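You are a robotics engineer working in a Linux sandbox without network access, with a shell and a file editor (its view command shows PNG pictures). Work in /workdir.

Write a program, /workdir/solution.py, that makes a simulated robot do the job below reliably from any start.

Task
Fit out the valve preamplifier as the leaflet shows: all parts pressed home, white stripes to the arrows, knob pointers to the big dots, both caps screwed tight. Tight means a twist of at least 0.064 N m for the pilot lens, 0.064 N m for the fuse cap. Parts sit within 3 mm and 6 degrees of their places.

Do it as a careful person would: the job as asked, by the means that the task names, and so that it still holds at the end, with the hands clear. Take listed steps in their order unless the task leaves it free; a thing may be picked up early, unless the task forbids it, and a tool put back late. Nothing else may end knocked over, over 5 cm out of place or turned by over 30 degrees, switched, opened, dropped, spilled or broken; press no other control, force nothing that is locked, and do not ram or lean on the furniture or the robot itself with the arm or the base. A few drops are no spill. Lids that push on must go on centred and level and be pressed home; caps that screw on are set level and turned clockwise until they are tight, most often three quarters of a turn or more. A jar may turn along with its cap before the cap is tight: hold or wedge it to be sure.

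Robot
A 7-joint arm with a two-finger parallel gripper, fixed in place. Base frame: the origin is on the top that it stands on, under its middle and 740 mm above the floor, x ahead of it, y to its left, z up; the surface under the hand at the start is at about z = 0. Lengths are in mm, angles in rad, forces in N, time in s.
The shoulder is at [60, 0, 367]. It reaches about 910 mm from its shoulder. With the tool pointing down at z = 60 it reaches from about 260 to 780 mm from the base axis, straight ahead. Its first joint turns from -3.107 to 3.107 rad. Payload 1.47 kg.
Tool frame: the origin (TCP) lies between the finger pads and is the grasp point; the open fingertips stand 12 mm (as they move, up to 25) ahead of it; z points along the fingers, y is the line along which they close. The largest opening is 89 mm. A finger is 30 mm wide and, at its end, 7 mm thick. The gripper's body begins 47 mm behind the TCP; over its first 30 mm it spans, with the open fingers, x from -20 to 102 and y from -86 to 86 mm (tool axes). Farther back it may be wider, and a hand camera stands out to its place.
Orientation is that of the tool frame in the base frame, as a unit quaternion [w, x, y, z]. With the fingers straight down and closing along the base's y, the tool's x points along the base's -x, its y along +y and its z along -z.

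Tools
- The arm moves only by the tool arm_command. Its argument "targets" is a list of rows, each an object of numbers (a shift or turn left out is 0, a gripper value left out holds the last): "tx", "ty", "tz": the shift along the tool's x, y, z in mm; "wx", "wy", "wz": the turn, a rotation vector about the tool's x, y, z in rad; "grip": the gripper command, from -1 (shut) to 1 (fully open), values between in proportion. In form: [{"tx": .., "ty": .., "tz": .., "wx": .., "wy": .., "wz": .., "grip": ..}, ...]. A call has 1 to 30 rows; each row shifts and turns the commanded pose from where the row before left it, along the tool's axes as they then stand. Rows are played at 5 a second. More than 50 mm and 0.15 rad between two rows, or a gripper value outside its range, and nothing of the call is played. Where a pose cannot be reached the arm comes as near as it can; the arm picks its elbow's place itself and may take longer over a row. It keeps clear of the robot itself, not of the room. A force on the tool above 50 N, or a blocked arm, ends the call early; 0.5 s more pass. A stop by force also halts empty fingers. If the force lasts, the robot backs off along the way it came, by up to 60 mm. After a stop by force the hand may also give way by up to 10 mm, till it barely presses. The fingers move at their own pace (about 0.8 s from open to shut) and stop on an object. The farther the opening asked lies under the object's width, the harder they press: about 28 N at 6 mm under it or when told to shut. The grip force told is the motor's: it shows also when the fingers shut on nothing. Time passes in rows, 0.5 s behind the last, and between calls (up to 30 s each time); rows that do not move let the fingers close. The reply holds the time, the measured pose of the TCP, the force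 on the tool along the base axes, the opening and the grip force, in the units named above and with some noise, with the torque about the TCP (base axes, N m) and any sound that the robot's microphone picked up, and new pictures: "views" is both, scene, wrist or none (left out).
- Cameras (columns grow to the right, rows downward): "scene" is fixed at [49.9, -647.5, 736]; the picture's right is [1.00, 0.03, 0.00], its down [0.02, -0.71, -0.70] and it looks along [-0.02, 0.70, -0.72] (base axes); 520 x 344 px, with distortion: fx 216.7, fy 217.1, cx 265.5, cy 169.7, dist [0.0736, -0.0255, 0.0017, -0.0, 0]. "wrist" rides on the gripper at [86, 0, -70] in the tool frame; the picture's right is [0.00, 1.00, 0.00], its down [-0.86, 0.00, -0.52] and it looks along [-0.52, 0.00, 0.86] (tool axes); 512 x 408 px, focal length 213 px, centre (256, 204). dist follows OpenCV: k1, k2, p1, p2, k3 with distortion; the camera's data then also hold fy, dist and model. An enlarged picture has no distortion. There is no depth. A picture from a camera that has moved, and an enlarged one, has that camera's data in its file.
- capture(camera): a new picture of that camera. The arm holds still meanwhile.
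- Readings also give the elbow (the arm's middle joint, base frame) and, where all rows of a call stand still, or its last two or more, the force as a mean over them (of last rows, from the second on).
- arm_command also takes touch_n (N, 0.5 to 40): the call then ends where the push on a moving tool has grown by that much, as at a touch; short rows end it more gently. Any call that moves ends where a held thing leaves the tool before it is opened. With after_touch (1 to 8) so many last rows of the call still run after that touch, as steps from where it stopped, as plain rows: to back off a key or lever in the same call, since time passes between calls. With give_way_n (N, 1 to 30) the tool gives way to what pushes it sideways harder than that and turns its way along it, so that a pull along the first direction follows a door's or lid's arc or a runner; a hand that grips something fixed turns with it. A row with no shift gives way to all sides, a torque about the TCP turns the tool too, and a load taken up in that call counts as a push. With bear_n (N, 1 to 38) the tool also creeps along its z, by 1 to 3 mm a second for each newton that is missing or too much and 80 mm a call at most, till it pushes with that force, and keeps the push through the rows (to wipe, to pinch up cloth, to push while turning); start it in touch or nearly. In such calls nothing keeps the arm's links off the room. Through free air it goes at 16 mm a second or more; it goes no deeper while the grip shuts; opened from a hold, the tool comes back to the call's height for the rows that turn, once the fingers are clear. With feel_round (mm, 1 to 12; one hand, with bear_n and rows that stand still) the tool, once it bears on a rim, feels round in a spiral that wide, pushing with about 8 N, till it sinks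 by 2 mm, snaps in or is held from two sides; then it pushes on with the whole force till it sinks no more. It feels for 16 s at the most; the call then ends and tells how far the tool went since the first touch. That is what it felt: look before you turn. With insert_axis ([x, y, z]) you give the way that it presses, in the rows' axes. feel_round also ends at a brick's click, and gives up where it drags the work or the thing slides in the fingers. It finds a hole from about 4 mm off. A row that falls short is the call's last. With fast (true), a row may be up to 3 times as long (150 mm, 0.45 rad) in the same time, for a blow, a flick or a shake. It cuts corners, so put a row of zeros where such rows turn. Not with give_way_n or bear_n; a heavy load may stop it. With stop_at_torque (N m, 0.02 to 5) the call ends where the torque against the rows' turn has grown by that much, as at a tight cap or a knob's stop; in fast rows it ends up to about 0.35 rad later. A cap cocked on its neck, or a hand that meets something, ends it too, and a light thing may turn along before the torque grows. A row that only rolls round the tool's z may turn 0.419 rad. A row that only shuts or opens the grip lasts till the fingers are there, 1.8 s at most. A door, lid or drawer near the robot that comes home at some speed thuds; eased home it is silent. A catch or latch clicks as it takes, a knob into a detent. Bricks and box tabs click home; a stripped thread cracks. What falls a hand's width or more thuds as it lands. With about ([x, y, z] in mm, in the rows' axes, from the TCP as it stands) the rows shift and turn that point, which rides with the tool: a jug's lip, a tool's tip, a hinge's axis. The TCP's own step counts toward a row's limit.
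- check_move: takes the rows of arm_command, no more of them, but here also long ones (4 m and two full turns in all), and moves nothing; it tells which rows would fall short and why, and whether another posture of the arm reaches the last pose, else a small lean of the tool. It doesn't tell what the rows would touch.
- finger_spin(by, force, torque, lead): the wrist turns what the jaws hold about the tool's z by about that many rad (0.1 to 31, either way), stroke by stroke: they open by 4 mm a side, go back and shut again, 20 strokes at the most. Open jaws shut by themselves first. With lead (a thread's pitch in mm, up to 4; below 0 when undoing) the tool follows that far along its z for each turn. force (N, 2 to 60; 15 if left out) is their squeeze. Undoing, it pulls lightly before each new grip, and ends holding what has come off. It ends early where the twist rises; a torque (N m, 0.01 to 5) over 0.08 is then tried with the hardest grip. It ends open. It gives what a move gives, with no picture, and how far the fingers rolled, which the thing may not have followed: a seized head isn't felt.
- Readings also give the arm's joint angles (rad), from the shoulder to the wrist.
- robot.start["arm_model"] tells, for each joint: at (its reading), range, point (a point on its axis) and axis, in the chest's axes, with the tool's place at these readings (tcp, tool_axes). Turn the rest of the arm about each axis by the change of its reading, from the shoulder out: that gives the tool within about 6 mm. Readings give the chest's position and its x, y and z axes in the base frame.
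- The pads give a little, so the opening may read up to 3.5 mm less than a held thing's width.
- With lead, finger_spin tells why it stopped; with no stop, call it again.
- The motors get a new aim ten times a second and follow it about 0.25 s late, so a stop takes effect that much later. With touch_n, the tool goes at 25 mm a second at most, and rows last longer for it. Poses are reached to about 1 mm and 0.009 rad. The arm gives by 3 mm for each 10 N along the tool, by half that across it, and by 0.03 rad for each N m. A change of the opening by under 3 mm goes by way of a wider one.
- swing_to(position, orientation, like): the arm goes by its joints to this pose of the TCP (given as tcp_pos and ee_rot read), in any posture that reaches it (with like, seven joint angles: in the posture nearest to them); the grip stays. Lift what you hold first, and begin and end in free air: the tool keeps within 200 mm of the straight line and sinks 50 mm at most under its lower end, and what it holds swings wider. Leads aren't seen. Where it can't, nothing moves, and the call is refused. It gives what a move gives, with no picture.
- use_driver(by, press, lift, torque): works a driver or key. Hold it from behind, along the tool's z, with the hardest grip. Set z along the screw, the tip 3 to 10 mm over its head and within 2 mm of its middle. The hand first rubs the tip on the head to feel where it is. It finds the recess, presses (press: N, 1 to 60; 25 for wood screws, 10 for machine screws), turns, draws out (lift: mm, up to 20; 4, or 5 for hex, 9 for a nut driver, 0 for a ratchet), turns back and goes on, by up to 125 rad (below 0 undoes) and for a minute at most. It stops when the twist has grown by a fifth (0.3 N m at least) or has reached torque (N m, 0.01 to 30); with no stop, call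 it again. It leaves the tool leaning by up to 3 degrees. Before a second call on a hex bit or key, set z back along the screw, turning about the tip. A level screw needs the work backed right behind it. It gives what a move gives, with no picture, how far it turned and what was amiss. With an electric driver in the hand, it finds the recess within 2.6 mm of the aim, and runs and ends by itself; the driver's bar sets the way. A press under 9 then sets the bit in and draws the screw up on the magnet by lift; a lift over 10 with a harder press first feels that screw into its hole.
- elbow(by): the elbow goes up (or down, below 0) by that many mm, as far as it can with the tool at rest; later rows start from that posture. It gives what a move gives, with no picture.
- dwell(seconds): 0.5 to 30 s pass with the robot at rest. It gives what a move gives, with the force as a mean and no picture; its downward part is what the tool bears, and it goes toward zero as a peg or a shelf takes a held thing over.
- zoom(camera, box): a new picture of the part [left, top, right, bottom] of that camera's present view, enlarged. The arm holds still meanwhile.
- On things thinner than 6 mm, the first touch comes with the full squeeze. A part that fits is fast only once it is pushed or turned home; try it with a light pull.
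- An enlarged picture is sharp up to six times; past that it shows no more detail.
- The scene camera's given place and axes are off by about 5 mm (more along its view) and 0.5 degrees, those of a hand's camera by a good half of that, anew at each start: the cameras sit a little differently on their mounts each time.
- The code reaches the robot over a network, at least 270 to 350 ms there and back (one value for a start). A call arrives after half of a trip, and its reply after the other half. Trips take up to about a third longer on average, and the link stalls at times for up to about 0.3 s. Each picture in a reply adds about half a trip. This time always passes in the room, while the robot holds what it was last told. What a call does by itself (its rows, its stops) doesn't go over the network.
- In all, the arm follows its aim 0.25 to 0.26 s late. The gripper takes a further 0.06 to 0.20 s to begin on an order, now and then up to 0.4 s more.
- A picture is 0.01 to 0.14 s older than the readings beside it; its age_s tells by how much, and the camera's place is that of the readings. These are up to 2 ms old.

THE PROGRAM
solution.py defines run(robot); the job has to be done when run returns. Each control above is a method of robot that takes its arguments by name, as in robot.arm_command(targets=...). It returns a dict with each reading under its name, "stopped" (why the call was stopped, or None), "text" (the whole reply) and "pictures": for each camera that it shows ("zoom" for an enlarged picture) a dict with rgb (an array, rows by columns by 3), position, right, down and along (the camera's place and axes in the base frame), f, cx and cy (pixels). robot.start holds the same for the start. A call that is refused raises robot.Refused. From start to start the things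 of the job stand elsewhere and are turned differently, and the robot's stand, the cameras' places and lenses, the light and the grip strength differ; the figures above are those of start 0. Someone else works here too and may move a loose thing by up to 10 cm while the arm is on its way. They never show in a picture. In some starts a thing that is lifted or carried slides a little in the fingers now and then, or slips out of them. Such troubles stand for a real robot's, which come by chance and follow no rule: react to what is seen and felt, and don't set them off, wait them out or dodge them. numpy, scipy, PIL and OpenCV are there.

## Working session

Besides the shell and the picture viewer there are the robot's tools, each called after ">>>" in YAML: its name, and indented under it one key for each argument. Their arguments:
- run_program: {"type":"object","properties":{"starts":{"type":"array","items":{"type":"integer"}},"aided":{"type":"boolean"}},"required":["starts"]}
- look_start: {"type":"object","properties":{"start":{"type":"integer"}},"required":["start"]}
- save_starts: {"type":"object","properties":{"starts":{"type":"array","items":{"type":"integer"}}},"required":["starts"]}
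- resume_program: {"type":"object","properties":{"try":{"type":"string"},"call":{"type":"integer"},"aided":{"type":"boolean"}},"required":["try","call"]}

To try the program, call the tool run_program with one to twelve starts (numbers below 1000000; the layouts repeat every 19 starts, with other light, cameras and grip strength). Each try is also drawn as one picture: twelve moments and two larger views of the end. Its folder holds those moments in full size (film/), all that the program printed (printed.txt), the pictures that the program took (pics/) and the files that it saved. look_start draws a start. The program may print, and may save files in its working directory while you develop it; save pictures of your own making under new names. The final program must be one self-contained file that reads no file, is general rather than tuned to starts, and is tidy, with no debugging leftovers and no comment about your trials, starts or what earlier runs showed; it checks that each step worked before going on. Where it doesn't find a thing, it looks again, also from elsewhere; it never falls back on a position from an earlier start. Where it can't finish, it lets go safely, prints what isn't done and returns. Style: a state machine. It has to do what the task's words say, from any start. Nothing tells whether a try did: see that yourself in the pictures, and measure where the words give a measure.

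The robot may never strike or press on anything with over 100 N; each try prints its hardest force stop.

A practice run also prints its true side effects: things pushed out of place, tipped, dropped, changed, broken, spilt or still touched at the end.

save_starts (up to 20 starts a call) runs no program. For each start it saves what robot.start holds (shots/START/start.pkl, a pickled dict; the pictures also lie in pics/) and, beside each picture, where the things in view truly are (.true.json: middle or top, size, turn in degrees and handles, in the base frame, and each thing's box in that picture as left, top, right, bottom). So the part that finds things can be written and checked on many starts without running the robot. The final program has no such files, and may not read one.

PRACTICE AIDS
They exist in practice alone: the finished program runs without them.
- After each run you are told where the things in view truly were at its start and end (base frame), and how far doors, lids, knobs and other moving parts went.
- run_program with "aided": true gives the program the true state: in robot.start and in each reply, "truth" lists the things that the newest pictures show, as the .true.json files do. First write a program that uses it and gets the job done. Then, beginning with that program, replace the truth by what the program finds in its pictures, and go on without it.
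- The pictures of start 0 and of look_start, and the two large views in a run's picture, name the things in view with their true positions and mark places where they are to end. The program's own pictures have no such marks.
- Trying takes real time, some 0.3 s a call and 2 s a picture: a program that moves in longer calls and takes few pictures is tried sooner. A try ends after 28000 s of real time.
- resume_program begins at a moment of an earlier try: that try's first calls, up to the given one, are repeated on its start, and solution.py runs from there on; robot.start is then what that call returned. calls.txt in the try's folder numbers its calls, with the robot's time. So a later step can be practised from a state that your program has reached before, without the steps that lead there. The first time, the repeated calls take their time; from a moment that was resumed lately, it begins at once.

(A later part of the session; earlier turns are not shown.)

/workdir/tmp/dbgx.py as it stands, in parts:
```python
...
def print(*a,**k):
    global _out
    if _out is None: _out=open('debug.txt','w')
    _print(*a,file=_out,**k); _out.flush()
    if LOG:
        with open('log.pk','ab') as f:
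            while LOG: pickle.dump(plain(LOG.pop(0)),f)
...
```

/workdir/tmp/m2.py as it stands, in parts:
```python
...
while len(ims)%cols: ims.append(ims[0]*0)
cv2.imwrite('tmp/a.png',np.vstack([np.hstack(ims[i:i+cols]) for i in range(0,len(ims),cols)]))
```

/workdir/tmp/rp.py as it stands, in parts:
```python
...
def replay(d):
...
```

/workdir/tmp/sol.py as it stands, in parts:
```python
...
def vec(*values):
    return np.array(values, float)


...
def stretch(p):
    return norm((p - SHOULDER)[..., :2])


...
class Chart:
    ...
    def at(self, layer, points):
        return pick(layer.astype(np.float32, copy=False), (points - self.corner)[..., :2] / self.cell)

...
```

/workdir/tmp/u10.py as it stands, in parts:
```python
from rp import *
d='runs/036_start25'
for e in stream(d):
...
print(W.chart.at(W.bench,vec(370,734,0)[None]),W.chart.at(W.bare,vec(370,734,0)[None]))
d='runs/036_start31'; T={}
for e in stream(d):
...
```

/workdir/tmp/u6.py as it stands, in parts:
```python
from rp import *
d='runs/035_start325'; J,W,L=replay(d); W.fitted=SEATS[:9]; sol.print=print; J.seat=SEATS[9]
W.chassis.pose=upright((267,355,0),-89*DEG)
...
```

```bash
cd /workdir; cat src/30_parts.py src/35_finding.py; cat tmp/rp.py tmp/ed.py; ls runs | tail -25
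```

```text
# --------------------------------------------------------------------- parts

class Shape:
    """A body of revolution round z, with its foot at z = 0.

    outline lists (radius, height) from foot to top, creases the sharp rings, paints the stretches of
    surface (from, to, paint). waists are where the fingers may hold it (radius, from, to); mark is the
    course of its white line (from, to, width); core is what blocks the view where the outline is glass.
    A thin one can be taken lying only if the fingers sink to the ground, by so many mm more than they otherwise may.
    """

    def __init__(self, outline, creases, paints, waists, mark=None, core=None):
        self.outline = np.array(outline, float)
        self.creases, self.paints, self.waists, self.mark = creases, paints, waists, mark
        self.radius, self.height = self.outline.max(0)
        self.has_pins, self.sink = outline[0][1] > 0, 1.8 * (self.radius < 6)
        radii, heights = np.array(core or outline, float).T
        self.core = heights + 1e-4 * np.arange(len(heights)), radii
        self.stencils = {}

    def skin(self):
        """Points all over it."""
        outline = np.r_[[(0, 0), (9.7, 1), (9.7, 13.5)], self.outline[1:]] if self.has_pins else self.outline
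        rings = np.concatenate([np.linspace(a, b, int(norm(b - a) / 4) + 2) for a, b in zip(outline, outline[1:])])
        return (rings[:, :1, None] * level(np.arange(12) * np.pi / 6) + rings[:, 1:, None] * Z).reshape(-1, 3)

    def visible(self, points, eye):
        path = points[:, None] + np.geomspace(0.7, 110, 24)[:, None] * unit(eye - points)[:, None]
        return np.all(norm(path[..., :2]) > np.interp(path[..., 2], *self.core, left=0, right=0) - 0.35, 1)

    def edges(self, eye, spacing=1.6):
        """Points and tangents of the edges that show from this place."""
        off, side = norm(eye[:2]) + 1e-6, heading_of(eye)
        starts, ends = self.outline[:-1], self.outline[1:]
        normals = unit(ends - starts)[:, ::-1] * vec(1, -1)
        found = []

        def facing(normal, radius, height, angles):
            return normal[0] * (off * np.cos(angles) - radius) + normal[1] * (eye[2] - height) > 0

        def ring(radius, height, keep=None):
            angles = np.linspace(-np.pi, np.pi, int(2 * np.pi * radius / spacing) + 4, endpoint=False)
            angles = side + (angles if keep is None else angles[keep(angles)])
            found.append(np.c_[radius * level(angles) + height * Z, level(angles + np.pi / 2)])

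        for (radius, height), end, normal in zip(starts, ends, normals):
            cosine = (radius * normal[0] - normal[1] * (eye[2] - height)) / (normal[0] * off + 1e-9)
            if abs(cosine) < 1:
                count = int(norm(end - (radius, height)) / spacing * off / norm(eye - height * Z)) + 1
                line = (radius, height) + np.outer((np.arange(count) + 0.5) / count, end - (radius, height))
                for way in level(side + np.arccos(cosine) * vec(-1, 1)):
                    tangent = -normal[1] * way + normal[0] * Z
                    found.append(np.c_[np.outer(line[:, 0], way) + np.outer(line[:, 1], Z), np.tile(tangent, (count, 1))])
        for (radius, height), below, above in zip(starts[1:], normals, normals[1:]):
            if (radius, height) not in self.creases:
                ring(radius, height, lambda a: facing(below, radius, height, a) != facing(above, radius, height, a))
        for radius, height in self.creases:
            ring(radius, height)
        found = np.concatenate(found)
        found = found[self.visible(found[:, :3], eye)]
        return found[:, :3], found[:, 3:]

    def patches(self, eye, count):
        """For each paint, points on it that face this place; none where it does not show."""
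        shares, angles = (np.arange(160) * 0.618) % 1, np.linspace(0, 2 * np.pi, 160)
        found = []
        for start, end, _ in self.paints:
            way = np.subtract(end, start)
            radius, height = (start + np.outer(0.15 + 0.7 * shares, way)).T
            points = radius[:, None] * level(angles) + height[:, None] * Z
            normals = unit(way[1] * level(angles) - way[0] * Z)
            points = points[(np.sum(normals * unit(eye - points), 1) > 0.3) & self.visible(points, eye)]
            found.append(points[np.linspace(0, len(points) - 1, count).astype(int)] if len(points) > 12 else None)
        return found

    def halo(self, eye, count):
        """Points that show a little outside its outline."""
        rings = np.concatenate([circle(0, 0, height, radius + 0.1)[:, :3] for radius, height in self.outline])
        frame = Pose(Z * self.height / 2, axes_from(eye - Z * self.height / 2, Z))
        local, distance = frame.into(rings), norm(eye - frame.p)
        flat = local * (distance / (distance - local[:, 2:])) * vec(1, 1, 0)
        ways = level(np.linspace(0, 2 * np.pi, count, endpoint=False))
        return frame.out(flat[np.argmax(ways @ flat.T, 1)] + 5 * ways)

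    def stencil(self, slant, distance, count):
        """Edges, halo and paints in fixed numbers, as seen from this angle to the axis; and which paints show."""
        key = slant, distance, count
        if key not in self.stencils:
            eye = self.height / 2 * Z + distance * vec(np.sin(slant), 0, np.cos(slant))
            points, tangents = self.edges(eye)
            some = np.linspace(0, len(points) - 1, count).astype(int)
            patches = self.patches(eye, count // 6)
            shown = [k for k, patch in enumerate(patches) if patch is not None]
            points = np.concatenate([points[some] + 0.3 * tangents[some], points[some], self.halo(eye, count // 6)]
                                    + [patches[k] for k in shown])
            self.stencils[key] = np.c_[points, np.ones(len(points))].T.astype(np.float32), shown
        return self.stencils[key]


def valve(base, glass, micas, colour):
    foot, top = [(0, 13.5), (base, 13.5), (base, 34)], glass[-1][1]
    straight = [height for radius, height in glass if radius == max(glass)[0]]
    return Shape(foot + glass, foot[1:] + [(11.3, height) for height in micas],
                 [((base, 13.5), (base, 34), colour), ((11, micas[0]), (11, micas[1]), "smoke"), ((11.3, top - 8), (2, top - 2), "smoke")],
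                 [(max(glass)[0], *straight), (base, 13.5, 34)], ((base, 15), (base, 32.5), 4.2), foot + [(11, 34), (11, top - 8), (0, top - 2)])


def transformer(colour):
    return Shape([(0, 13.5), (16, 13.5), (16, 25), (17.4, 25), (17.4, 68.8), (16.2, 70), (0, 70)],
                 [(16, 13.5), (17.4, 25), (17, 69.6)],
                 [((17.4, 25), (17.4, 69), colour), ((16, 70), (0, 70), colour), ((16, 13.5), (16, 25), "black")],
                 [(17.4, 25, 68)], ((17.4, 28), (17.4, 66), 4.2))


def knob(colour, top):
    return Shape([(0, 0), (14.4, 0), (14.4, 1.2), (11, 2.8), (10.6, 19.5), (9.8, 20.3), (0, 20.3)],
                 [(14.4, 1.2), (10.2, 20)],
                 [((14.4, 1.3), (11, 2.9), colour), ((11, 3), (10.6, 19.5), colour), ((9.8, 20.3), (0, 20.3), top)],
                 [(11, 4, 19.5), (14.4, -2, 4)], ((9.2, 20.3), (3.5, 20.3), 2.0))


SHAPES = {
    "power valve": valve(16, [(15, 34), (18.4, 41), (18.4, 93), (13.5, 102), (7, 105.3), (0, 106)], (41.5, 90), "ebony"),
    "rectifier": valve(15.8, [(14, 34), (14, 83), (12.2, 88), (7, 92), (0, 93)], (41, 77), "red"),
    "pre valve": valve(15.8, [(14, 34), (14, 67), (12.2, 72), (7, 76), (0, 77)], (40.6, 61), "brown"),
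    "shield": Shape([(0, 0), (19.7, 0), (19.7, 84.5), (17.7, 86.3), (0, 86.3)], [(19.7, 0), (17.7, 86.3), (7.9, 86.3)],
                    [((19.7, 0), (19.7, 84), "mirror"), ((17.7, 86.3), (7.9, 86.3), "steel"), ((7.9, 86.3), (0, 86.3), "smoke")],
                    [(19.7, 20, 84)]),
    "input transformer": transformer("green"),
    "output transformer": transformer("blue"),
    "black knob": knob("black", "gloss"),
    "red knob": knob("red", "pink"),
    "bulb": Shape([(0, 0), (4.5, 0), (4.5, 13.5), (5.5, 19), (5.5, 23), (3.6, 26.8), (0, 28)], [(4.5, 0), (4.5, 13.5)],
                  [((4.5, 0), (4.5, 13.5), "brass"), ((5.3, 24), (1.5, 28.4), "cream")], [(5.5, 18, 24)]),
    "fuse": Shape([(0, 0), (3, 0), (3, 32), (0, 32)], [(3, 0), (3, 6.4), (3, 25.6), (3, 32)],
                  [((3, 12), (3, 32), "glass")], [(3, 14, 32)]),
    "lens": Shape([(0, 0), (12.6, 0), (12.6, 17.5), (12.2, 17.5), (12.2, 24), (10, 28.3), (5.5, 31.2), (0, 32)],
                  [(12.6, 0), (12.4, 17.5)],
                  [((12.6, 0), (12.6, 17), "mirror"), ((12.2, 18), (12.2, 24), "red"), ((11, 27.8), (3, 32.8), "red")], [(12.4, 2, 24)]),
    "fuse cap": Shape([(0, 0), (11.6, 0), (11.6, 22.8), (10.4, 24), (0, 24)], [(11.6, 0), (10.4, 24)],
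                      [((11.6, 0), (11.6, 22), "black"), ((10.4, 24), (0, 24), "gloss")], [(11.5, 2, 23)]),
}
LYING_FUSE = Shape(SHAPES["fuse"].outline, SHAPES["fuse"].creases,
                   [((3, 0), (3, 6), "smoke"), ((3, 6), (3, 26), "cream"), ((3, 26), (3, 32), "smoke")], [(3, 14, 32)])


def shape_of(kind, axis):
    """A fuse shows its own colour only where it lies; in its block it takes on that of the wood."""
    return LYING_FUSE if kind == "fuse" and abs(axis[2]) < 0.5 else SHAPES[kind]


# ------------------------------------------------------------- finding parts

TINT_LOW, TINT_STEP, TINT_COUNT = vec(-1.2, -1.5, -2.8), vec(0.025, 0.025, 0.2), (140, 110, 22)
POINTER_EDGES = np.array(list(product(np.linspace(2.3, 9.5, 30), (-1.1, 1.1), [20.6]))), np.tile(X, (60, 1))


@lru_cache(None)
def paint_table():
    """For each tint: how like each paint it is, and last, how like the bench or the blocks."""
    tints = np.float32(TINT_LOW + TINT_STEP * np.indices(TINT_COUNT).reshape(3, -1, 1).transpose(1, 2, 0))
    strange = strangeness(tints)
    layers = [likeness(tints, paint) * (1 if paint in MIRRORS else strange) for paint in PAINTS]
    return np.array([(127 * layer[:, 0]).astype(np.int8) for layer in layers + [np.maximum(1 - strange, likeness(tints, "wood"))]])


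class Clues:
    """A picture's edges and tints, in a form against which many guesses are scored quickly."""

    def __init__(self, picture, screens):
        self.picture = picture
        columns, rows = np.meshgrid(*(np.linspace(0, size - 1, int(size) // 3) for size in picture.size))
        depths = first_entry(picture.camera.p, np.stack([columns, rows, 1 + 0 * rows], -1) @ np.linalg.inv(picture.matrix).T, screens)
        depths = cv2.resize(np.minimum(depths + 4, 9999).astype(np.int16), picture.size.astype(int), interpolation=cv2.INTER_NEAREST)
        free, steps = picture.free(), np.round((picture.tints() - TINT_LOW) / TINT_STEP).astype(np.int32)
        self.tints = np.ravel_multi_index(cv2.split(steps), TINT_COUNT, "clip").astype(np.int32).ravel()
        self.cosine, self.sine = ((127 * layer).astype(np.int8).ravel() for layer in cv2.split(picture.edges(1.7)))
        self.depths = (depths * free).astype(np.int16).ravel()

    def foreign(self):
        """Near 1 where the picture shows neither the bench nor a block."""
        return 1 - paint_table()[-1][self.tints].reshape(self.picture.rgb.shape[:2]) / np.float32(127)

    def tally(self, shape, feet, axes, count, totals):
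        """Adds for each guess how well its edges, its halo and each of its paints agree, and how much of each shows."""
        picture, camera, middles = self.picture, self.picture.camera, feet + axes * shape.height / 2
        chosen = np.flatnonzero(picture.inside(picture.project(middles), -10))
        if not len(chosen):
            return
        sights = camera.p - middles[chosen]
        views = 100 * np.round(angle_between(sights, axes[chosen]) / 0.12) + np.round(np.log(norm(sights)) / 0.5)
        lens = np.array([[1, 0, 0.5], [0, 1, 0.5], [0, 0, 1]]) @ picture.matrix
        across = unit(np.cross(axes[chosen], sights))
        frames = np.stack([np.cross(across, axes[chosen]), across, axes[chosen], feet[chosen] - camera.p])
        frames = np.float32(frames @ lens.T)
        width, height = picture.size.astype(np.int32)
        for view in np.unique(views):
            stencil, shown = shape.stencil(0.12 * (view // 100), np.exp(0.5 * (view % 100)), count)
            layers = np.repeat([-1] + [list(PAINTS).index(shape.paints[k][2]) for k in shown], count // 6)
            starts = np.r_[0, count + np.arange(len(shown) + 1) * (count // 6)]
            sizes, group = np.diff(starts, append=count + len(layers)), np.flatnonzero(views == view)
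            for some in np.array_split(group, len(group) // 1500 + 1):
                u, v, depth = frames[:, some].T @ stencil
                u, v = u / depth, v / depth
                du, dv = u[:, :count] - u[:, count:2 * count], v[:, :count] - v[:, count:2 * count]
                index = np.clip(v[:, count:], 0, height - 1).astype(np.int32) * width
                index += np.clip(u[:, count:], 0, width - 1).astype(np.int32)
                rim, seen = index[:, :count], np.float32(depth[:, count:] < self.depths[index])
                agree = self.cosine[rim] * (dv * dv - du * du) - self.sine[rim] * (2 * du * dv)
                agree /= du * du + dv * dv + 1e-9
                values = np.c_[agree, paint_table()[layers, self.tints[index[:, count:]]]] * seen / 127
                sums = np.add.reduceat(np.stack([values, seen], 1), starts, 2) / sizes
                totals[np.ix_(chosen[some], (0, 1), [0, 1] + [k + 2 for k in shown])] += sums * sums[:, 1:, :1]


def agreements(shape, feet, axes, clues, count=36):
    totals = np.zeros((len(feet), 2, 2 + len(shape.paints)), np.float32)
    for one in clues:
        one.tally(shape, feet, axes, count, totals)
    return np.maximum(totals[:, 0], 0) / (totals[:, 1] + 1e-3), totals[:, 1] / (totals[:, 1] + 0.25)


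def merits(shape, feet, axes, clues, count=36):
    """How well the pictures bear out these guesses, from 0 to 1."""
    values, seen = agreements(shape, feet, axes, clues, count)
    paints = np.exp((np.sum(seen[:, 2:] * np.log(values[:, 2:] + 0.03), 1) - 0.2) / (seen[:, 2:].sum(1) + 0.1))
    return seen[:, 0] * values[:, 0] * (0.6 + 0.4 * values[:, 1]) * paints ** 0.5


@dataclass(eq=False)
class Part:
    """A part; where it has a stripe or a pointer and that was seen, its x axis points to it."""
    kind: str
    pose: Pose
    merit: float = 0.0
    marked: bool = False
    sure: bool = False
    fallen: bool = False
    moves: int = 0

    @property
    def shape(self):
        return shape_of(self.kind, self.axis)

    @property
    def axis(self):
        return self.pose.R[:, 2]

    @property
    def middle(self):
        return self.pose.out(Z * self.shape.height / 2)

    @property
    def stands(self):
        return self.axis[2] > 0.99

    @property
    def freedoms(self):
        """Whether its height and slope, and whether its heading are in doubt. A thin part is taken to lie flat."""
        leans = abs(self.axis[2]) < 0.999
        return leans and not (self.shape.sink and abs(self.axis[2]) < 0.02), leans

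    @property
    def sink(self):
        return 0.0 if self.stands else self.shape.sink

    @property
    def solid(self):
        return Cylinder(self.shape.radius, 0, self.shape.height, self.pose)

    def enters(self, other):
        spine = self.pose.out(np.outer(np.linspace(*self.shape.outline[[0, -1], 1] + vec(3, -3), 9), Z))
        return np.sort(other.solid.distance(spine))[1] < 0.3 * self.shape.radius

    def clashes(self, other):
        return norm(self.pose.p - other.pose.p) < 220 and (self.enters(other) or other.enters(self))

    def turned(self, angle):
        return replace(self, pose=self.pose @ upright(0 * Z, angle))


def polish(part, clues, steps):
    """Moves a guess uphill."""
    shape, middle, axis = part.shape, part.middle, part.axis
    rises, sways = ([-1.0, 0, 1] if free else [0.0] for free in part.freedoms)
    moves = np.array(list(product([-1.0, 0, 1], [-1.0, 0, 1], rises, rises, sways)))
    for step in steps:
        axes = unit(axis + moves[:, 3:] @ axes_from(axis, Z)[:, :2].T * 2 * step / shape.height)
        middles = middle + step * moves[:, :3]
        scores = merits(shape, middles - axes * shape.height / 2, axes, clues, 72)
        middle, axis = middles[scores.argmax()], axes[scores.argmax()]
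    return Part(part.kind, Pose(middle - axis * shape.height / 2, axes_from(axis, X)), scores.max())


def best_guesses(kind, shape, lots, clues, count):
    """The best of many lots of feet and axes, each at a place of its own."""
    hopeful = []
    for feet, axes in lots:
        scores = merits(shape, feet, axes, clues)
        kept = np.argsort(-scores)[:min(np.sum(scores > 0.03), 3000)]
        hopeful.append([column[kept] for column in (feet, axes, scores)])
    feet, axes, scores = map(np.concatenate, zip(*hopeful))
    middles, found = feet + axes * shape.height / 2, []
    while len(found) < count and scores.any():
        best = scores.argmax()
        found.append(polish(Part(kind, Pose(feet[best], axes_from(axes[best], X))), clues, (1.5, 1.5, 0.75)))
        scores[(norm(middles - middles[best]) < 0.8 * shape.radius + 6) & (axes @ axes[best] > 0.5)] = 0
    return found


def refine(part, pictures, screens, reaches=(2.5, 1.5, 0.8, 0.5)):
    """Fits a part to close pictures; gives it anew, and the share of its edges that were met."""
    rises, sways = part.freedoms
    slack = vec(4, 4, 3, 0.1, 0.1, 0.1) if rises else vec(4, 4, 0.3, 0.003, 0.003, 0.1 * sways)
    pose, share = fit(part.shape.edges, part.pose, pictures, slack, reaches, screens)
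    return replace(part, pose=pose), share


def mark_evidence(part, picture, screens, angles):
    """For each angle round a part: how much a picture shows a white line there, and how well it could."""
    slack = vec(1, 1, 1, 0.002, 0.002, 0)
    part = replace(part, pose=fit(part.shape.edges, part.pose, [picture], slack, (1, 0.6, 0.4), screens)[0])
    start, end, width = part.shape.mark
    radius, height = np.linspace(start, end, 12).T
    ways = level(angles[:, None, None] + np.outer(width / radius, (-0.85, -0.25, 0, 0.25, 0.85)))
    points = part.pose.out(radius[:, None, None] * ways + height[:, None, None] * Z)
    across, up = unit(np.subtract(end, start))
    normals, eye = (up * level(angles) - across * Z) @ part.pose.R.T, picture.camera.p
    pixels = picture.project(points)
    white = pick(picture.tones(max(0.1 * width * picture.scale(part.middle), 0.5)).min(-1), pixels)
    shown = (pick(picture.free(), pixels).min(-1) > 0.99) & ~hidden(points[:, :, 2], eye, screens)
    contrast = np.where(shown, white[..., 1:4].min(-1) - np.maximum(white[..., 0], white[..., 4]), np.nan)
    contrast = np.take_along_axis(np.sort(contrast, 1), (0.3 * shown.sum(1)).astype(int)[:, None], 1)[:, 0]
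    facing = np.sum(normals * unit(eye - points[:, 6, 2]), -1)
    dazzled = np.clip((5.55 - np.median(white[..., [0, 4]], (1, 2))) / 0.4, 0.1, 1)
    return np.nan_to_num(contrast), np.clip((facing - 0.2) / 0.4, 0, 1) * (shown.mean(1) > 0.6) * dazzled


def pointer_twist(part, pictures, screens):
    """By how much the long edges of a knob's pointer are turned from its x axis; 0 if no picture shows them well."""
    fits = [fit(lambda eye: POINTER_EDGES, part.pose, [picture], vec(2, 2, 0, 0, 0, 1), (0.9, 0.5, 0.4), screens) for picture in pictures]
    return np.mean([heading_of(pose.R[:, 0] @ part.pose.R) for pose, share in fits if share > 0.85] or [0.0])


def find_mark(part, pictures, screens):
    """The angle round a part's axis of its stripe or pointer, and how clearly that shows."""
    angles = np.arange(360) * DEG
    contrasts, weights = np.array([mark_evidence(part, picture, screens, angles) for picture in pictures]).transpose(1, 0, 2)
    score = np.sum(weights * np.sqrt(np.clip(contrasts, 0, 1)), 0) / (weights.sum(0) + 0.3)
    score = ndimage.uniform_filter1d(score, 3, mode="wrap")
    near = (score.argmax() + np.arange(-12, 13)) % 360
    angle = np.angle(np.sum(np.maximum(score[near] - 0.4 * score.max(), 0) * np.exp(1j * angles[near])))
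    if part.stands and not part.shape.has_pins:
        angle += pointer_twist(part.turned(angle), pictures, screens)
    return angle, score.max()
from t95 import *
import json
def pic(d,n,L,opening=88.8):
    j=json.load(open('%s/pics/%03d_zoom.json'%(d,n))); j['rgb']=cv2.imread('%s/pics/%03d_zoom.png'%(d,n))[:,:,::-1]
    return Picture(j,L,opening)
def numbers(d): return sorted(int(f.split('/')[-1].split('_')[0]) for f in glob.glob(d+'/pics/*_zoom.png'))
def tool_of(p): return p.told@Pose(LENS_PLACE,LENS_AXES).inverse()
def replay(d):
    f=d+'/world.pk'
    if not os.path.exists(f):
        J=Job(R()); N=numbers(d); P=[pic(d,n,J.pilot.lens) for n in N[:44]]
        J.pilot.sweep=lambda r:P[:38]; it=iter(P[38:]); J.pilot.view=lambda *a,**k:next(it)
        J.eye.survey(); w=J.place
        pickle.dump(plain((dict(chassis=w.chassis.pose,rack=w.rack.pose,stand=w.stand.pose,leaflet=w.leaflet,guesses=w.guesses,bare=w.bare,bench=w.bench),J.pilot.lens)),open(f,'wb'))
    q,L=unplain(pickle.load(open(f,'rb'))); J=job(place_of(q)); J.pilot.lens=L
    return J,J.place,L
def edit(f,*pairs):
    s=open('/workdir/src/'+f).read()
    for a,b in pairs:
        assert s.count(a)==1,(f,a,s.count(a))
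        s=s.replace(a,b)
    open('/workdir/src/'+f,'w').write(s)
def between(f,a,b,new):
    s=open('/workdir/src/'+f).read(); i=s.index(a); j=s.index(b,i) if b else len(s)
    open('/workdir/src/'+f,'w').write(s[:i]+new+s[j:])
033_start293
034_start20
034_start22
034_start23
034_start27
035_start323
035_start325
035_start329
035_start330
035_start331
035_start332
035_start334
035_start335
035_start338
035_start339
036_start19
036_start20
036_start21
036_start22
036_start25
036_start27
036_start28
036_start31
036_start34
036_start36
```

```bash
cd /workdir; sh tmp/build.sh; cat > tmp/v1.py <<'E'
from rp import *
ims=[]
for d in ['runs/036_start25','runs/036_start31','runs/036_start19','runs/035_start325']:
    J,w,L=replay(d)
    im=np.dstack([w.bare*255]*3).clip(0,255).astype(np.uint8)
    b=w.bench.astype(np.uint8)
    e=b^cv2.erode(b,np.ones((3,3),np.uint8))
    im[e>0]=(0,0,255)
    hull=cv2.convexHull(cv2.findNonZero(b)); cv2.polylines(im,[hull],True,(0,255,0))
    ims.append(cv2.resize(im,None,fx=1.4,fy=1.4))
cv2.imwrite('tmp/a.png',np.vstack([np.hstack(ims[:2]),np.hstack(ims[2:])]))
E
cd /workdir; time OMP_NUM_THREADS=1 python3 tmp/v1.py; cat tmp/u6.py; sed -n 1,202p src/20_vision.py | grep -n "class Chart" -A32
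```

```text
from rp import *
d='runs/035_start325'; J,W,L=replay(d); W.fitted=SEATS[:9]; sol.print=print; J.seat=SEATS[9]
W.chassis.pose=upright((267,355,0),-89*DEG)
W.guesses=[p for p in W.loose() if p.kind!='input transformer']
def centre(p,z):
    c=p.camera; ray=np.linalg.inv(p.matrix)@np.r_[p.size/2,1]; return c.p-ray*(c.p[2]-z)/ray[2]
P=[pic(d,n,L) for n in (540,543,546)]; t=time.time(); m=centre(P[0],20)
J.eye.add_guesses(P,'input transformer',m,200); print(time.time()-t)
N=[n for n in numbers(d) if 638<=n<=694]; P=[pic(d,n,L) for n in N]; t=time.time()
J.eye.add_guesses(of_the_bench(P),'input transformer',W.chassis.pose.p,700); print(time.time()-t)
ims=[]
for ns in((549,552),(571,574)):
    P=[pic(d,n,L) for n in ns]; m=centre(P[0],30); t=time.time(); g=Part('input transformer',Pose(m-35*X,axes_from(X,Z)),fallen=True)
    W.guesses=[p for p in W.guesses if p.kind!='input transformer']
    r=J.eye.identify(g,P,W.screens(g)); print('  ->',r and (r.kind,r.middle,r.axis),time.time()-t)
    if r:
        ims+=[overlay(p,r,300) for p in P]; part,c=with_mark(r,P,W.screens(r)); print(c)
        J.part=replace(part,marked=bool(c>.5),sure=True); W.note(J.part); print(J.on_plan())
sheet(ims,4)
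real	1m29.613s
user	1m26.290s
sys	0m1.759s
```

View /workdir/tmp/a.png

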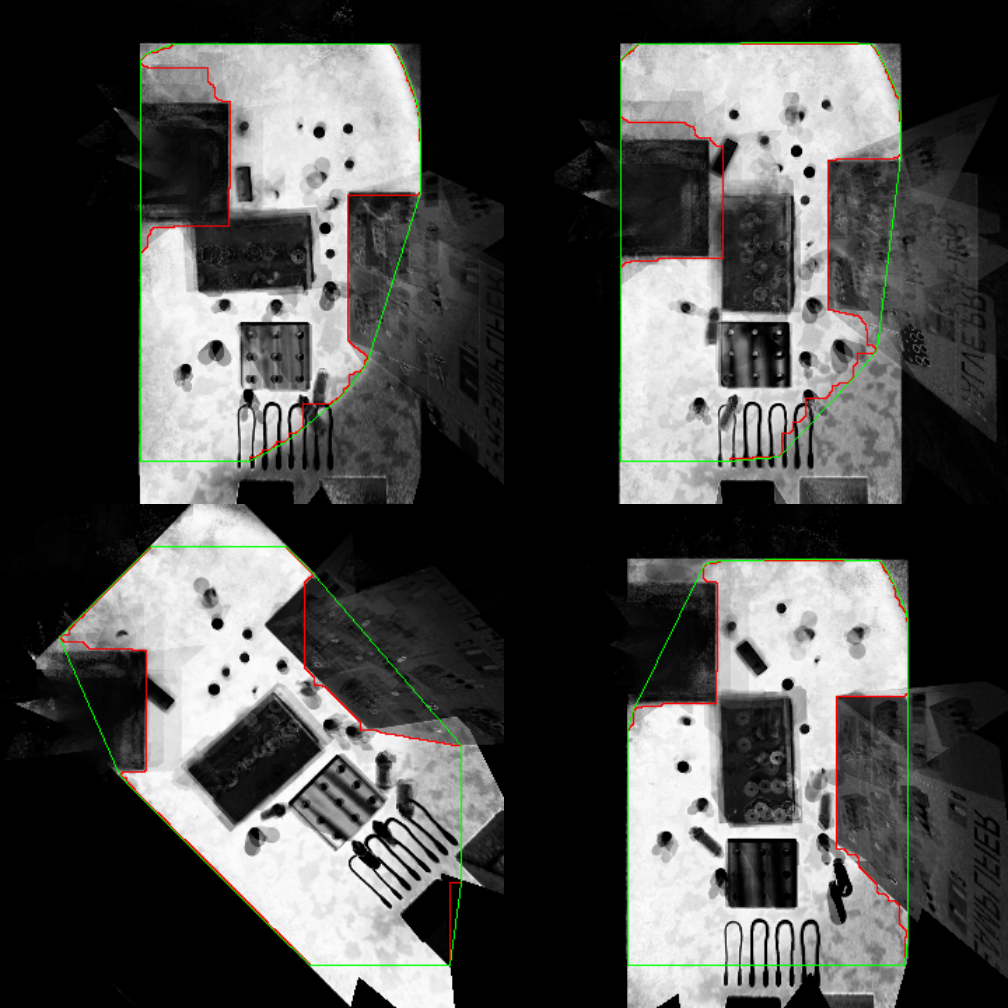

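```bash
cd /workdir; grep -n "class Chart" -A32 src/*.py | cut -d- -f3- ; grep -n "bench\b\|on_bench\|\.bare" src/*.py; grep -n "class Relief" -A45 src/15_solids.py; cat src/60_pilot.py | sed -n 1,200p | grep -n "def sweep" -A22
```

```text
src/25_fixtures.py:63:class Chart:
    """A square of the bench seen from above, in cells."""

    def __init__(self, middle, half, cell):
        self.cell = cell
        self.corner = vec(middle[0] - half, middle[1] - half, 0)
        line = np.arange(0, 2 * half, cell)
        self.points = self.corner + np.stack(np.meshgrid(line, line, [0]), -1)[:, :, 0]

    def warp(self, picture, image, z):
        """The image as it falls on the plane at this height."""
        camera = picture.camera
        mapping = picture.matrix @ np.column_stack([X * self.cell, Y * self.cell, self.corner + Z * z - camera.p])
        return cv2.warpPerspective(image, mapping, self.points.shape[:2], flags=cv2.INTER_LINEAR | cv2.WARP_INVERSE_MAP)

    def at(self, layer, points):
        return pick(layer.astype(np.float32, copy=False), (points - self.corner)[..., :2] / self.cell)

    def mean(self, pictures, image_of, z):
        """What the pictures show on the plane at this height; 0 where none shows it."""
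        total = count = np.float32(0.01)
        for picture in pictures:
            seen = self.warp(picture, picture.free(), z)
            if seen.any():
                total, count = total + seen * self.warp(picture, image_of(picture), z), count + seen
        return (total - 0.01) / count + np.zeros(self.points.shape[:2], np.float32)

    def edges(self, pictures, z):
        """The edges on the plane at this height, as most of the pictures show them."""
        total, count = np.zeros(self.points.shape[:2], complex), np.full(self.points.shape[:2], 0.7)
        for picture in pictures:
            seen = self.warp(picture, picture.free(), z) > 0.99
            if not seen.any():
src/15_solids.py:102:    """How far the wrist, and the forearm that joins it from one side, surely stay from these solids and the bench."""
src/15_solids.py:114:    """How high things stand on a square of the bench, with several margins round them and up to headroom above."""
src/20_vision.py:20:    """How the wrist camera really sits on its mount, and the tint that it gives the bench."""
src/20_vision.py:120:        """Red and blue against green, counted from the bench's tint, and brightness against the surroundings."""
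src/20_vision.py:135:    """Near 1 where a tint is not that of the bench, lit or in shade."""
src/25_fixtures.py:64:    """A square of the bench seen from above, in cells."""
src/25_fixtures.py:138:    """Fits the marks of something that stands on the bench."""
src/25_fixtures.py:184:    """Sets the bench's tint to the commonest one round the chassis."""
src/25_fixtures.py:195:    """The leaflet: roughly by its foot, with paper behind and the bare bench in front, then by its bright ends."""
src/35_finding.py:11:    """For each tint: how like each paint it is, and last, how like the bench or the blocks."""
src/35_finding.py:32:        """Near 1 where the picture shows neither the bench nor a block."""
src/45_workplace.py:58:    """What is known of the bench and of the things on it."""
src/45_workplace.py:61:        self.chassis = self.rack = self.stand = self.leaflet = self.chart = self.bare = self.bench = None
src/45_workplace.py:107:    def on_bench(self, points, margin):
src/45_workplace.py:108:        return self.chart.at(ndimage.distance_transform_edt(self.bench) * self.chart.cell, points) > margin
src/45_workplace.py:111:        """The share of the bench round these points that the survey did not find bare."""
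src/45_workplace.py:112:        return self.chart.at(ndimage.uniform_filter(np.float32(self.bare < 0.5), 21), points)
src/45_workplace.py:124:        """Finds the furniture round the chassis, and the bare bench."""
src/45_workplace.py:126:        self.chart, self.bare = chart, chart.mean(pictures, lambda picture: 1 - strangeness(picture.tints()), 0)
src/45_workplace.py:127:        self.bench = ndimage.binary_closing(ndimage.binary_opening(self.bare > 0.6, iterations=2), np.ones((3, 3)), 30)
src/45_workplace.py:132:        self.leaflet = find_leaflet(pictures, chart, self.bare, (from_chassis > 40) & (from_rack > 20))
src/45_workplace.py:155:        places = places[(self.chart.at(self.bench, places) > 0.5) | (ground.height(places) > 0)]
src/50_grips.py:172:        """For each waist, the grips that can be taken best, with their costs and gaps from each side. At need the fingers graze the bench."""
src/50_grips.py:199:        """Places on the bare bench with much room round them, in easy reach and not far from the part."""
src/50_grips.py:202:        points = points[self.place.on_bench(points, 90) & in_reach]
src/50_grips.py:213:        """Ways to let go of the part over the bench: its axis so far from the upright, its lowest point so high."""
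src/50_grips.py:223:        """Free holes of the blocks and free spots on the bench. A squat part rights itself from a small tilt."""
src/50_grips.py:233:        """Ways to lay the part on the bench, each with the cost of going on from there; one on its head may also stay so for now."""
src/55_pushes.py:35:    """Whether a thing with these points on it stays on the bench and gets no nearer to anything that it nearly touches."""
src/55_pushes.py:37:    return place.on_bench(outcome.p, 40) and np.all(rooms > np.minimum(rooms[0] - 0.5, 4))
src/60_pilot.py:56:        """Brings the arm back to its plain posture, high above the bench and at this bearing, if it is flipped or has begun to wind itself up."""
src/60_pilot.py:162:        """Pictures of the whole bench, from high up."""
src/60_pilot.py:186:    """A pose high above the bench; its angles are in degrees."""
src/65_eye.py:13:def of_the_bench(pictures):
src/65_eye.py:62:        pictures = of_the_bench(pictures)
src/65_eye.py:113:        self.add_guesses(of_the_bench(self.pilot.sweep(rounds)), kind, self.place.chassis.pose.p, 700)
src/70_job.py:92:        """Looks over the whole bench again for the part that the seat needs."""
113:class Relief:
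114-    """How high things stand on a square of the bench, with several margins round them and up to headroom above."""
115-
116-    def __init__(self, solids, middle, half, cell, margins, headroom=np.inf):
117-        self.corner, self.cell, self.margins = np.float32([middle[0] - half, middle[1] - half]), cell, margins
118-        self.count, self.tall = int(2 * half / cell), [solid for solid in solids if solid.pose.p[2] + solid.bound > 75]
119-        heights = np.zeros((self.count, self.count), np.float32)
120-        for skin in sorted((solid.skin(999 if isinstance(solid, Box) else 8) for solid in solids), key=lambda skin: skin[:, 2].max()):
121-            corners = np.round(16 * ((skin[:, :2] - self.corner) / cell - 0.5)).astype(np.int32)
122-            cv2.fillConvexPoly(heights, cv2.convexHull(corners), float(skin[:, 2].max()), shift=4)
123-        discs = [cv2.getStructuringElement(cv2.MORPH_ELLIPSE, (2 * int(margin / cell) + 1,) * 2) for margin in margins]
124-        self.layers = [(cv2.dilate(heights, disc) + min(margin, headroom)).ravel() for disc, margin in zip(discs, margins)]
125-
126-    def cells(self, x, y):
127-        column, row = (np.clip((along - corner) / self.cell, 0, self.count - 1).astype(np.int32) for along, corner in zip((x, y), self.corner))
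128-        return row * self.count + column
129-
130-    def height(self, points):
131-        return self.layers[0][self.cells(points[..., 0], points[..., 1])]
132-
133-    def clearance(self, points, p, R):
134-        """For each pose, the widest margin that the arm and all these points of the tool keep; 0 where they keep none."""
135-        found = np.zeros(len(p))
136-        for some in np.array_split(np.arange(len(p)), len(p) // 200 + 1):
137-            x, y, z = (np.float32(R[some]) @ np.float32(points.T) + np.float32(p[some, :, None])).transpose(1, 0, 2)
138-            cells = self.cells(x, y)
139-            for layer, margin in zip(self.layers, self.margins):
140-                found[some[np.all(z > layer[cells], 1)]] = margin
141-        free = found > 0
142-        kept_by_arm = np.searchsorted(self.margins, arm_room(p[free], R[free], self.tall))
143-        found[free] = np.minimum(found[free], np.r_[0, self.margins][kept_by_arm])
144-        return found
161:    def sweep(self, rounds):
162-        """Pictures of the whole bench, from high up."""
163-        pictures = []
164-        for radius, roll, lean, sides in rounds:
165-            self.straighten()
166-            for side in sides:
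167-                if self.arm.follow(arc(self.arm.pose, sweep_pose(radius, roll, lean, side))):
168-                    pictures += [self.picture(box) for box in ((0, 0, 256, 230), (256, 0, 512, 230))]
169-        return pictures
170-
171-
172-def raised(pose, height):
173-    """The pose lifted towards this height, as far as the arm can follow."""
174-    p = pose.p + np.outer(np.linspace(0, max(height - pose.p[2], 0), 10), Z)
175-    room = joint_room(p, np.tile(pose.R, (len(p), 1, 1))).min(0)
176-    return Pose(p[np.cumprod(room > min(room[0], 0) - 0.04).sum() - 1], pose.R)
177-
178-
179-def drawn_in(pose, reach):
180-    """The pose brought to this distance from the shoulder's axis, and so far upright that the wrist keeps off the robot."""
181-    side, (roll, lean) = bearing(pose.p), wrist_parts(pose.p, pose.R)
182-    return Pose(pose.p - level(side) * (stretch(pose.p) - reach), wrist_axes(side, roll, lean * 0.5 / max(norm(lean), 0.5)))
183-
--
185:def sweep_pose(radius, roll, lean, side):
186-    """A pose high above the bench; its angles are in degrees."""
187-    return Pose(SHOULDER * vec(1, 1, 0) + radius * level(side * DEG) + 340 * Z, wrist_axes(side * DEG, roll * DEG, -Y * lean * DEG))
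188-
189-
190-def posture(joints, side, roll=np.pi):
191-    """These joint angles, with the arm turned to this bearing and the hand rolled."""
192-    return joints + vec(side, 0, 0, 0, 0, 0, np.pi - roll)
193-
194-
195-def apart_from(pictures, point, side):
196-    """Rates ways to the camera by how much they differ from those of these pictures, and lie to this side."""
197-    def worth(ways):
198-        apart = [angle_between(ways, picture.camera.p - point) for picture in pictures]
199-        return np.min(apart + [np.full(len(ways), 1.3)], 0) + 3 * ways @ side
200-    return worth
```

```bash
cd /workdir; nproc; free -m; cp -r src tmp/src_036; cat tmp/t95.py; ls runs/036_start25 | head -20; ls -d runs/*/world.pk; cat > tmp/v2.py <<'E'
from rp import *
for d,p in [('runs/036_start25',vec(370,734,20)),('runs/036_start31',vec(434,719,21))]:
    J,w,L=replay(d)
    print(w.chart.at(ndimage.distance_transform_edt(~w.bench)*4,p), stretch(p))
E
OMP_NUM_THREADS=1 python3 tmp/v2.py
```

```text
2
               total        used        free      shared  buff/cache   available
Mem:            3984         303        3729          13         151        3681
Swap:              0           0           0
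import sys; sys.path.insert(0,'tmp')
from ds import *
import sol; sol.print=lambda *a,**k:None; sol.LOG=[]; sol.off_truth=lambda p:0; sol.TRUTH=[0]; sol.world_of=lambda w:None
class R:
    start=pickle.load(open('shots/0/start.pkl','rb')); Refused=KeyError
def job(W):
    J=Job(R()); J.place=J.pilot.place=J.eye.place=W; W.chassis_home=W.chassis.pose
    J.arm.can_follow=lambda *a:True; J.pilot.straighten=lambda *a,**k:None
    return J
def carry_ok(J,plan):
    pil=J.pilot; rel=pil.relief(); load=(plan.put.inverse()@plan.goal).out(J.part.shape.skin()); pts=np.r_[hand_points(round(plan.width)),load]
    a=plan.take.shifted(30*way_out(plan.take.R)); b=pil.hover(plan.put.shifted(Z*(plan.target.depth+25)),pts,rel)
    if needs_flip(b.p,b.R): return 'flip'
    rest=J.arm.pose_at(posture(PLAIN,np.clip(bearing(a.p),-1.5,1.5),np.clip(wrist_parts(a.p,a.R)[0],2,4.3)))
    return bool(pil.route(a,b,pts,rel)),bool(pil.route(a,rest,pts,rel)),bool(pil.route(rest,b,pts,rel)),joint_room(a.p,a.R),joint_room(b.p,b.R)
if __name__=='__main__':
    W=cached(27); J=job(W)
    v=[p for p in W.loose() if norm(p.middle-vec(167,209,18))<9][0]
    W.guesses=[p for p in W.loose() if p is v or p.kind not in('pre valve','power valve','rectifier')]; W.fitted=SEATS[:5]
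    for marked,ang in ((False,0),(True,0),(True,.5),(True,-.5)):
        J.part=replace(v,pose=Pose(v.pose.p,axes_from(v.axis,Z)),marked=marked,sure=True).turned(ang); W.note(J.part); J.seat=SEATS[5]
        print(marked,ang,J.on_plan()); p=J.plan
        if p: print('  %.1f'%p.cost,bool(p.target.seat),p.put.p,p.put.R[:,2],p.take.R[:,2],carry_ok(J,p))
calls.txt
debug.txt
film
film.png
log.pk
pics
printed.txt
solution.py
texts.txt
world.pk
runs/035_start323/world.pk
runs/035_start325/world.pk
runs/035_start329/world.pk
runs/035_start330/world.pk
runs/035_start331/world.pk
runs/035_start332/world.pk
runs/036_start19/world.pk
runs/036_start25/world.pk
runs/036_start31/world.pk
13.625 796.7785137665297
56.61598 810.4548105847729
```

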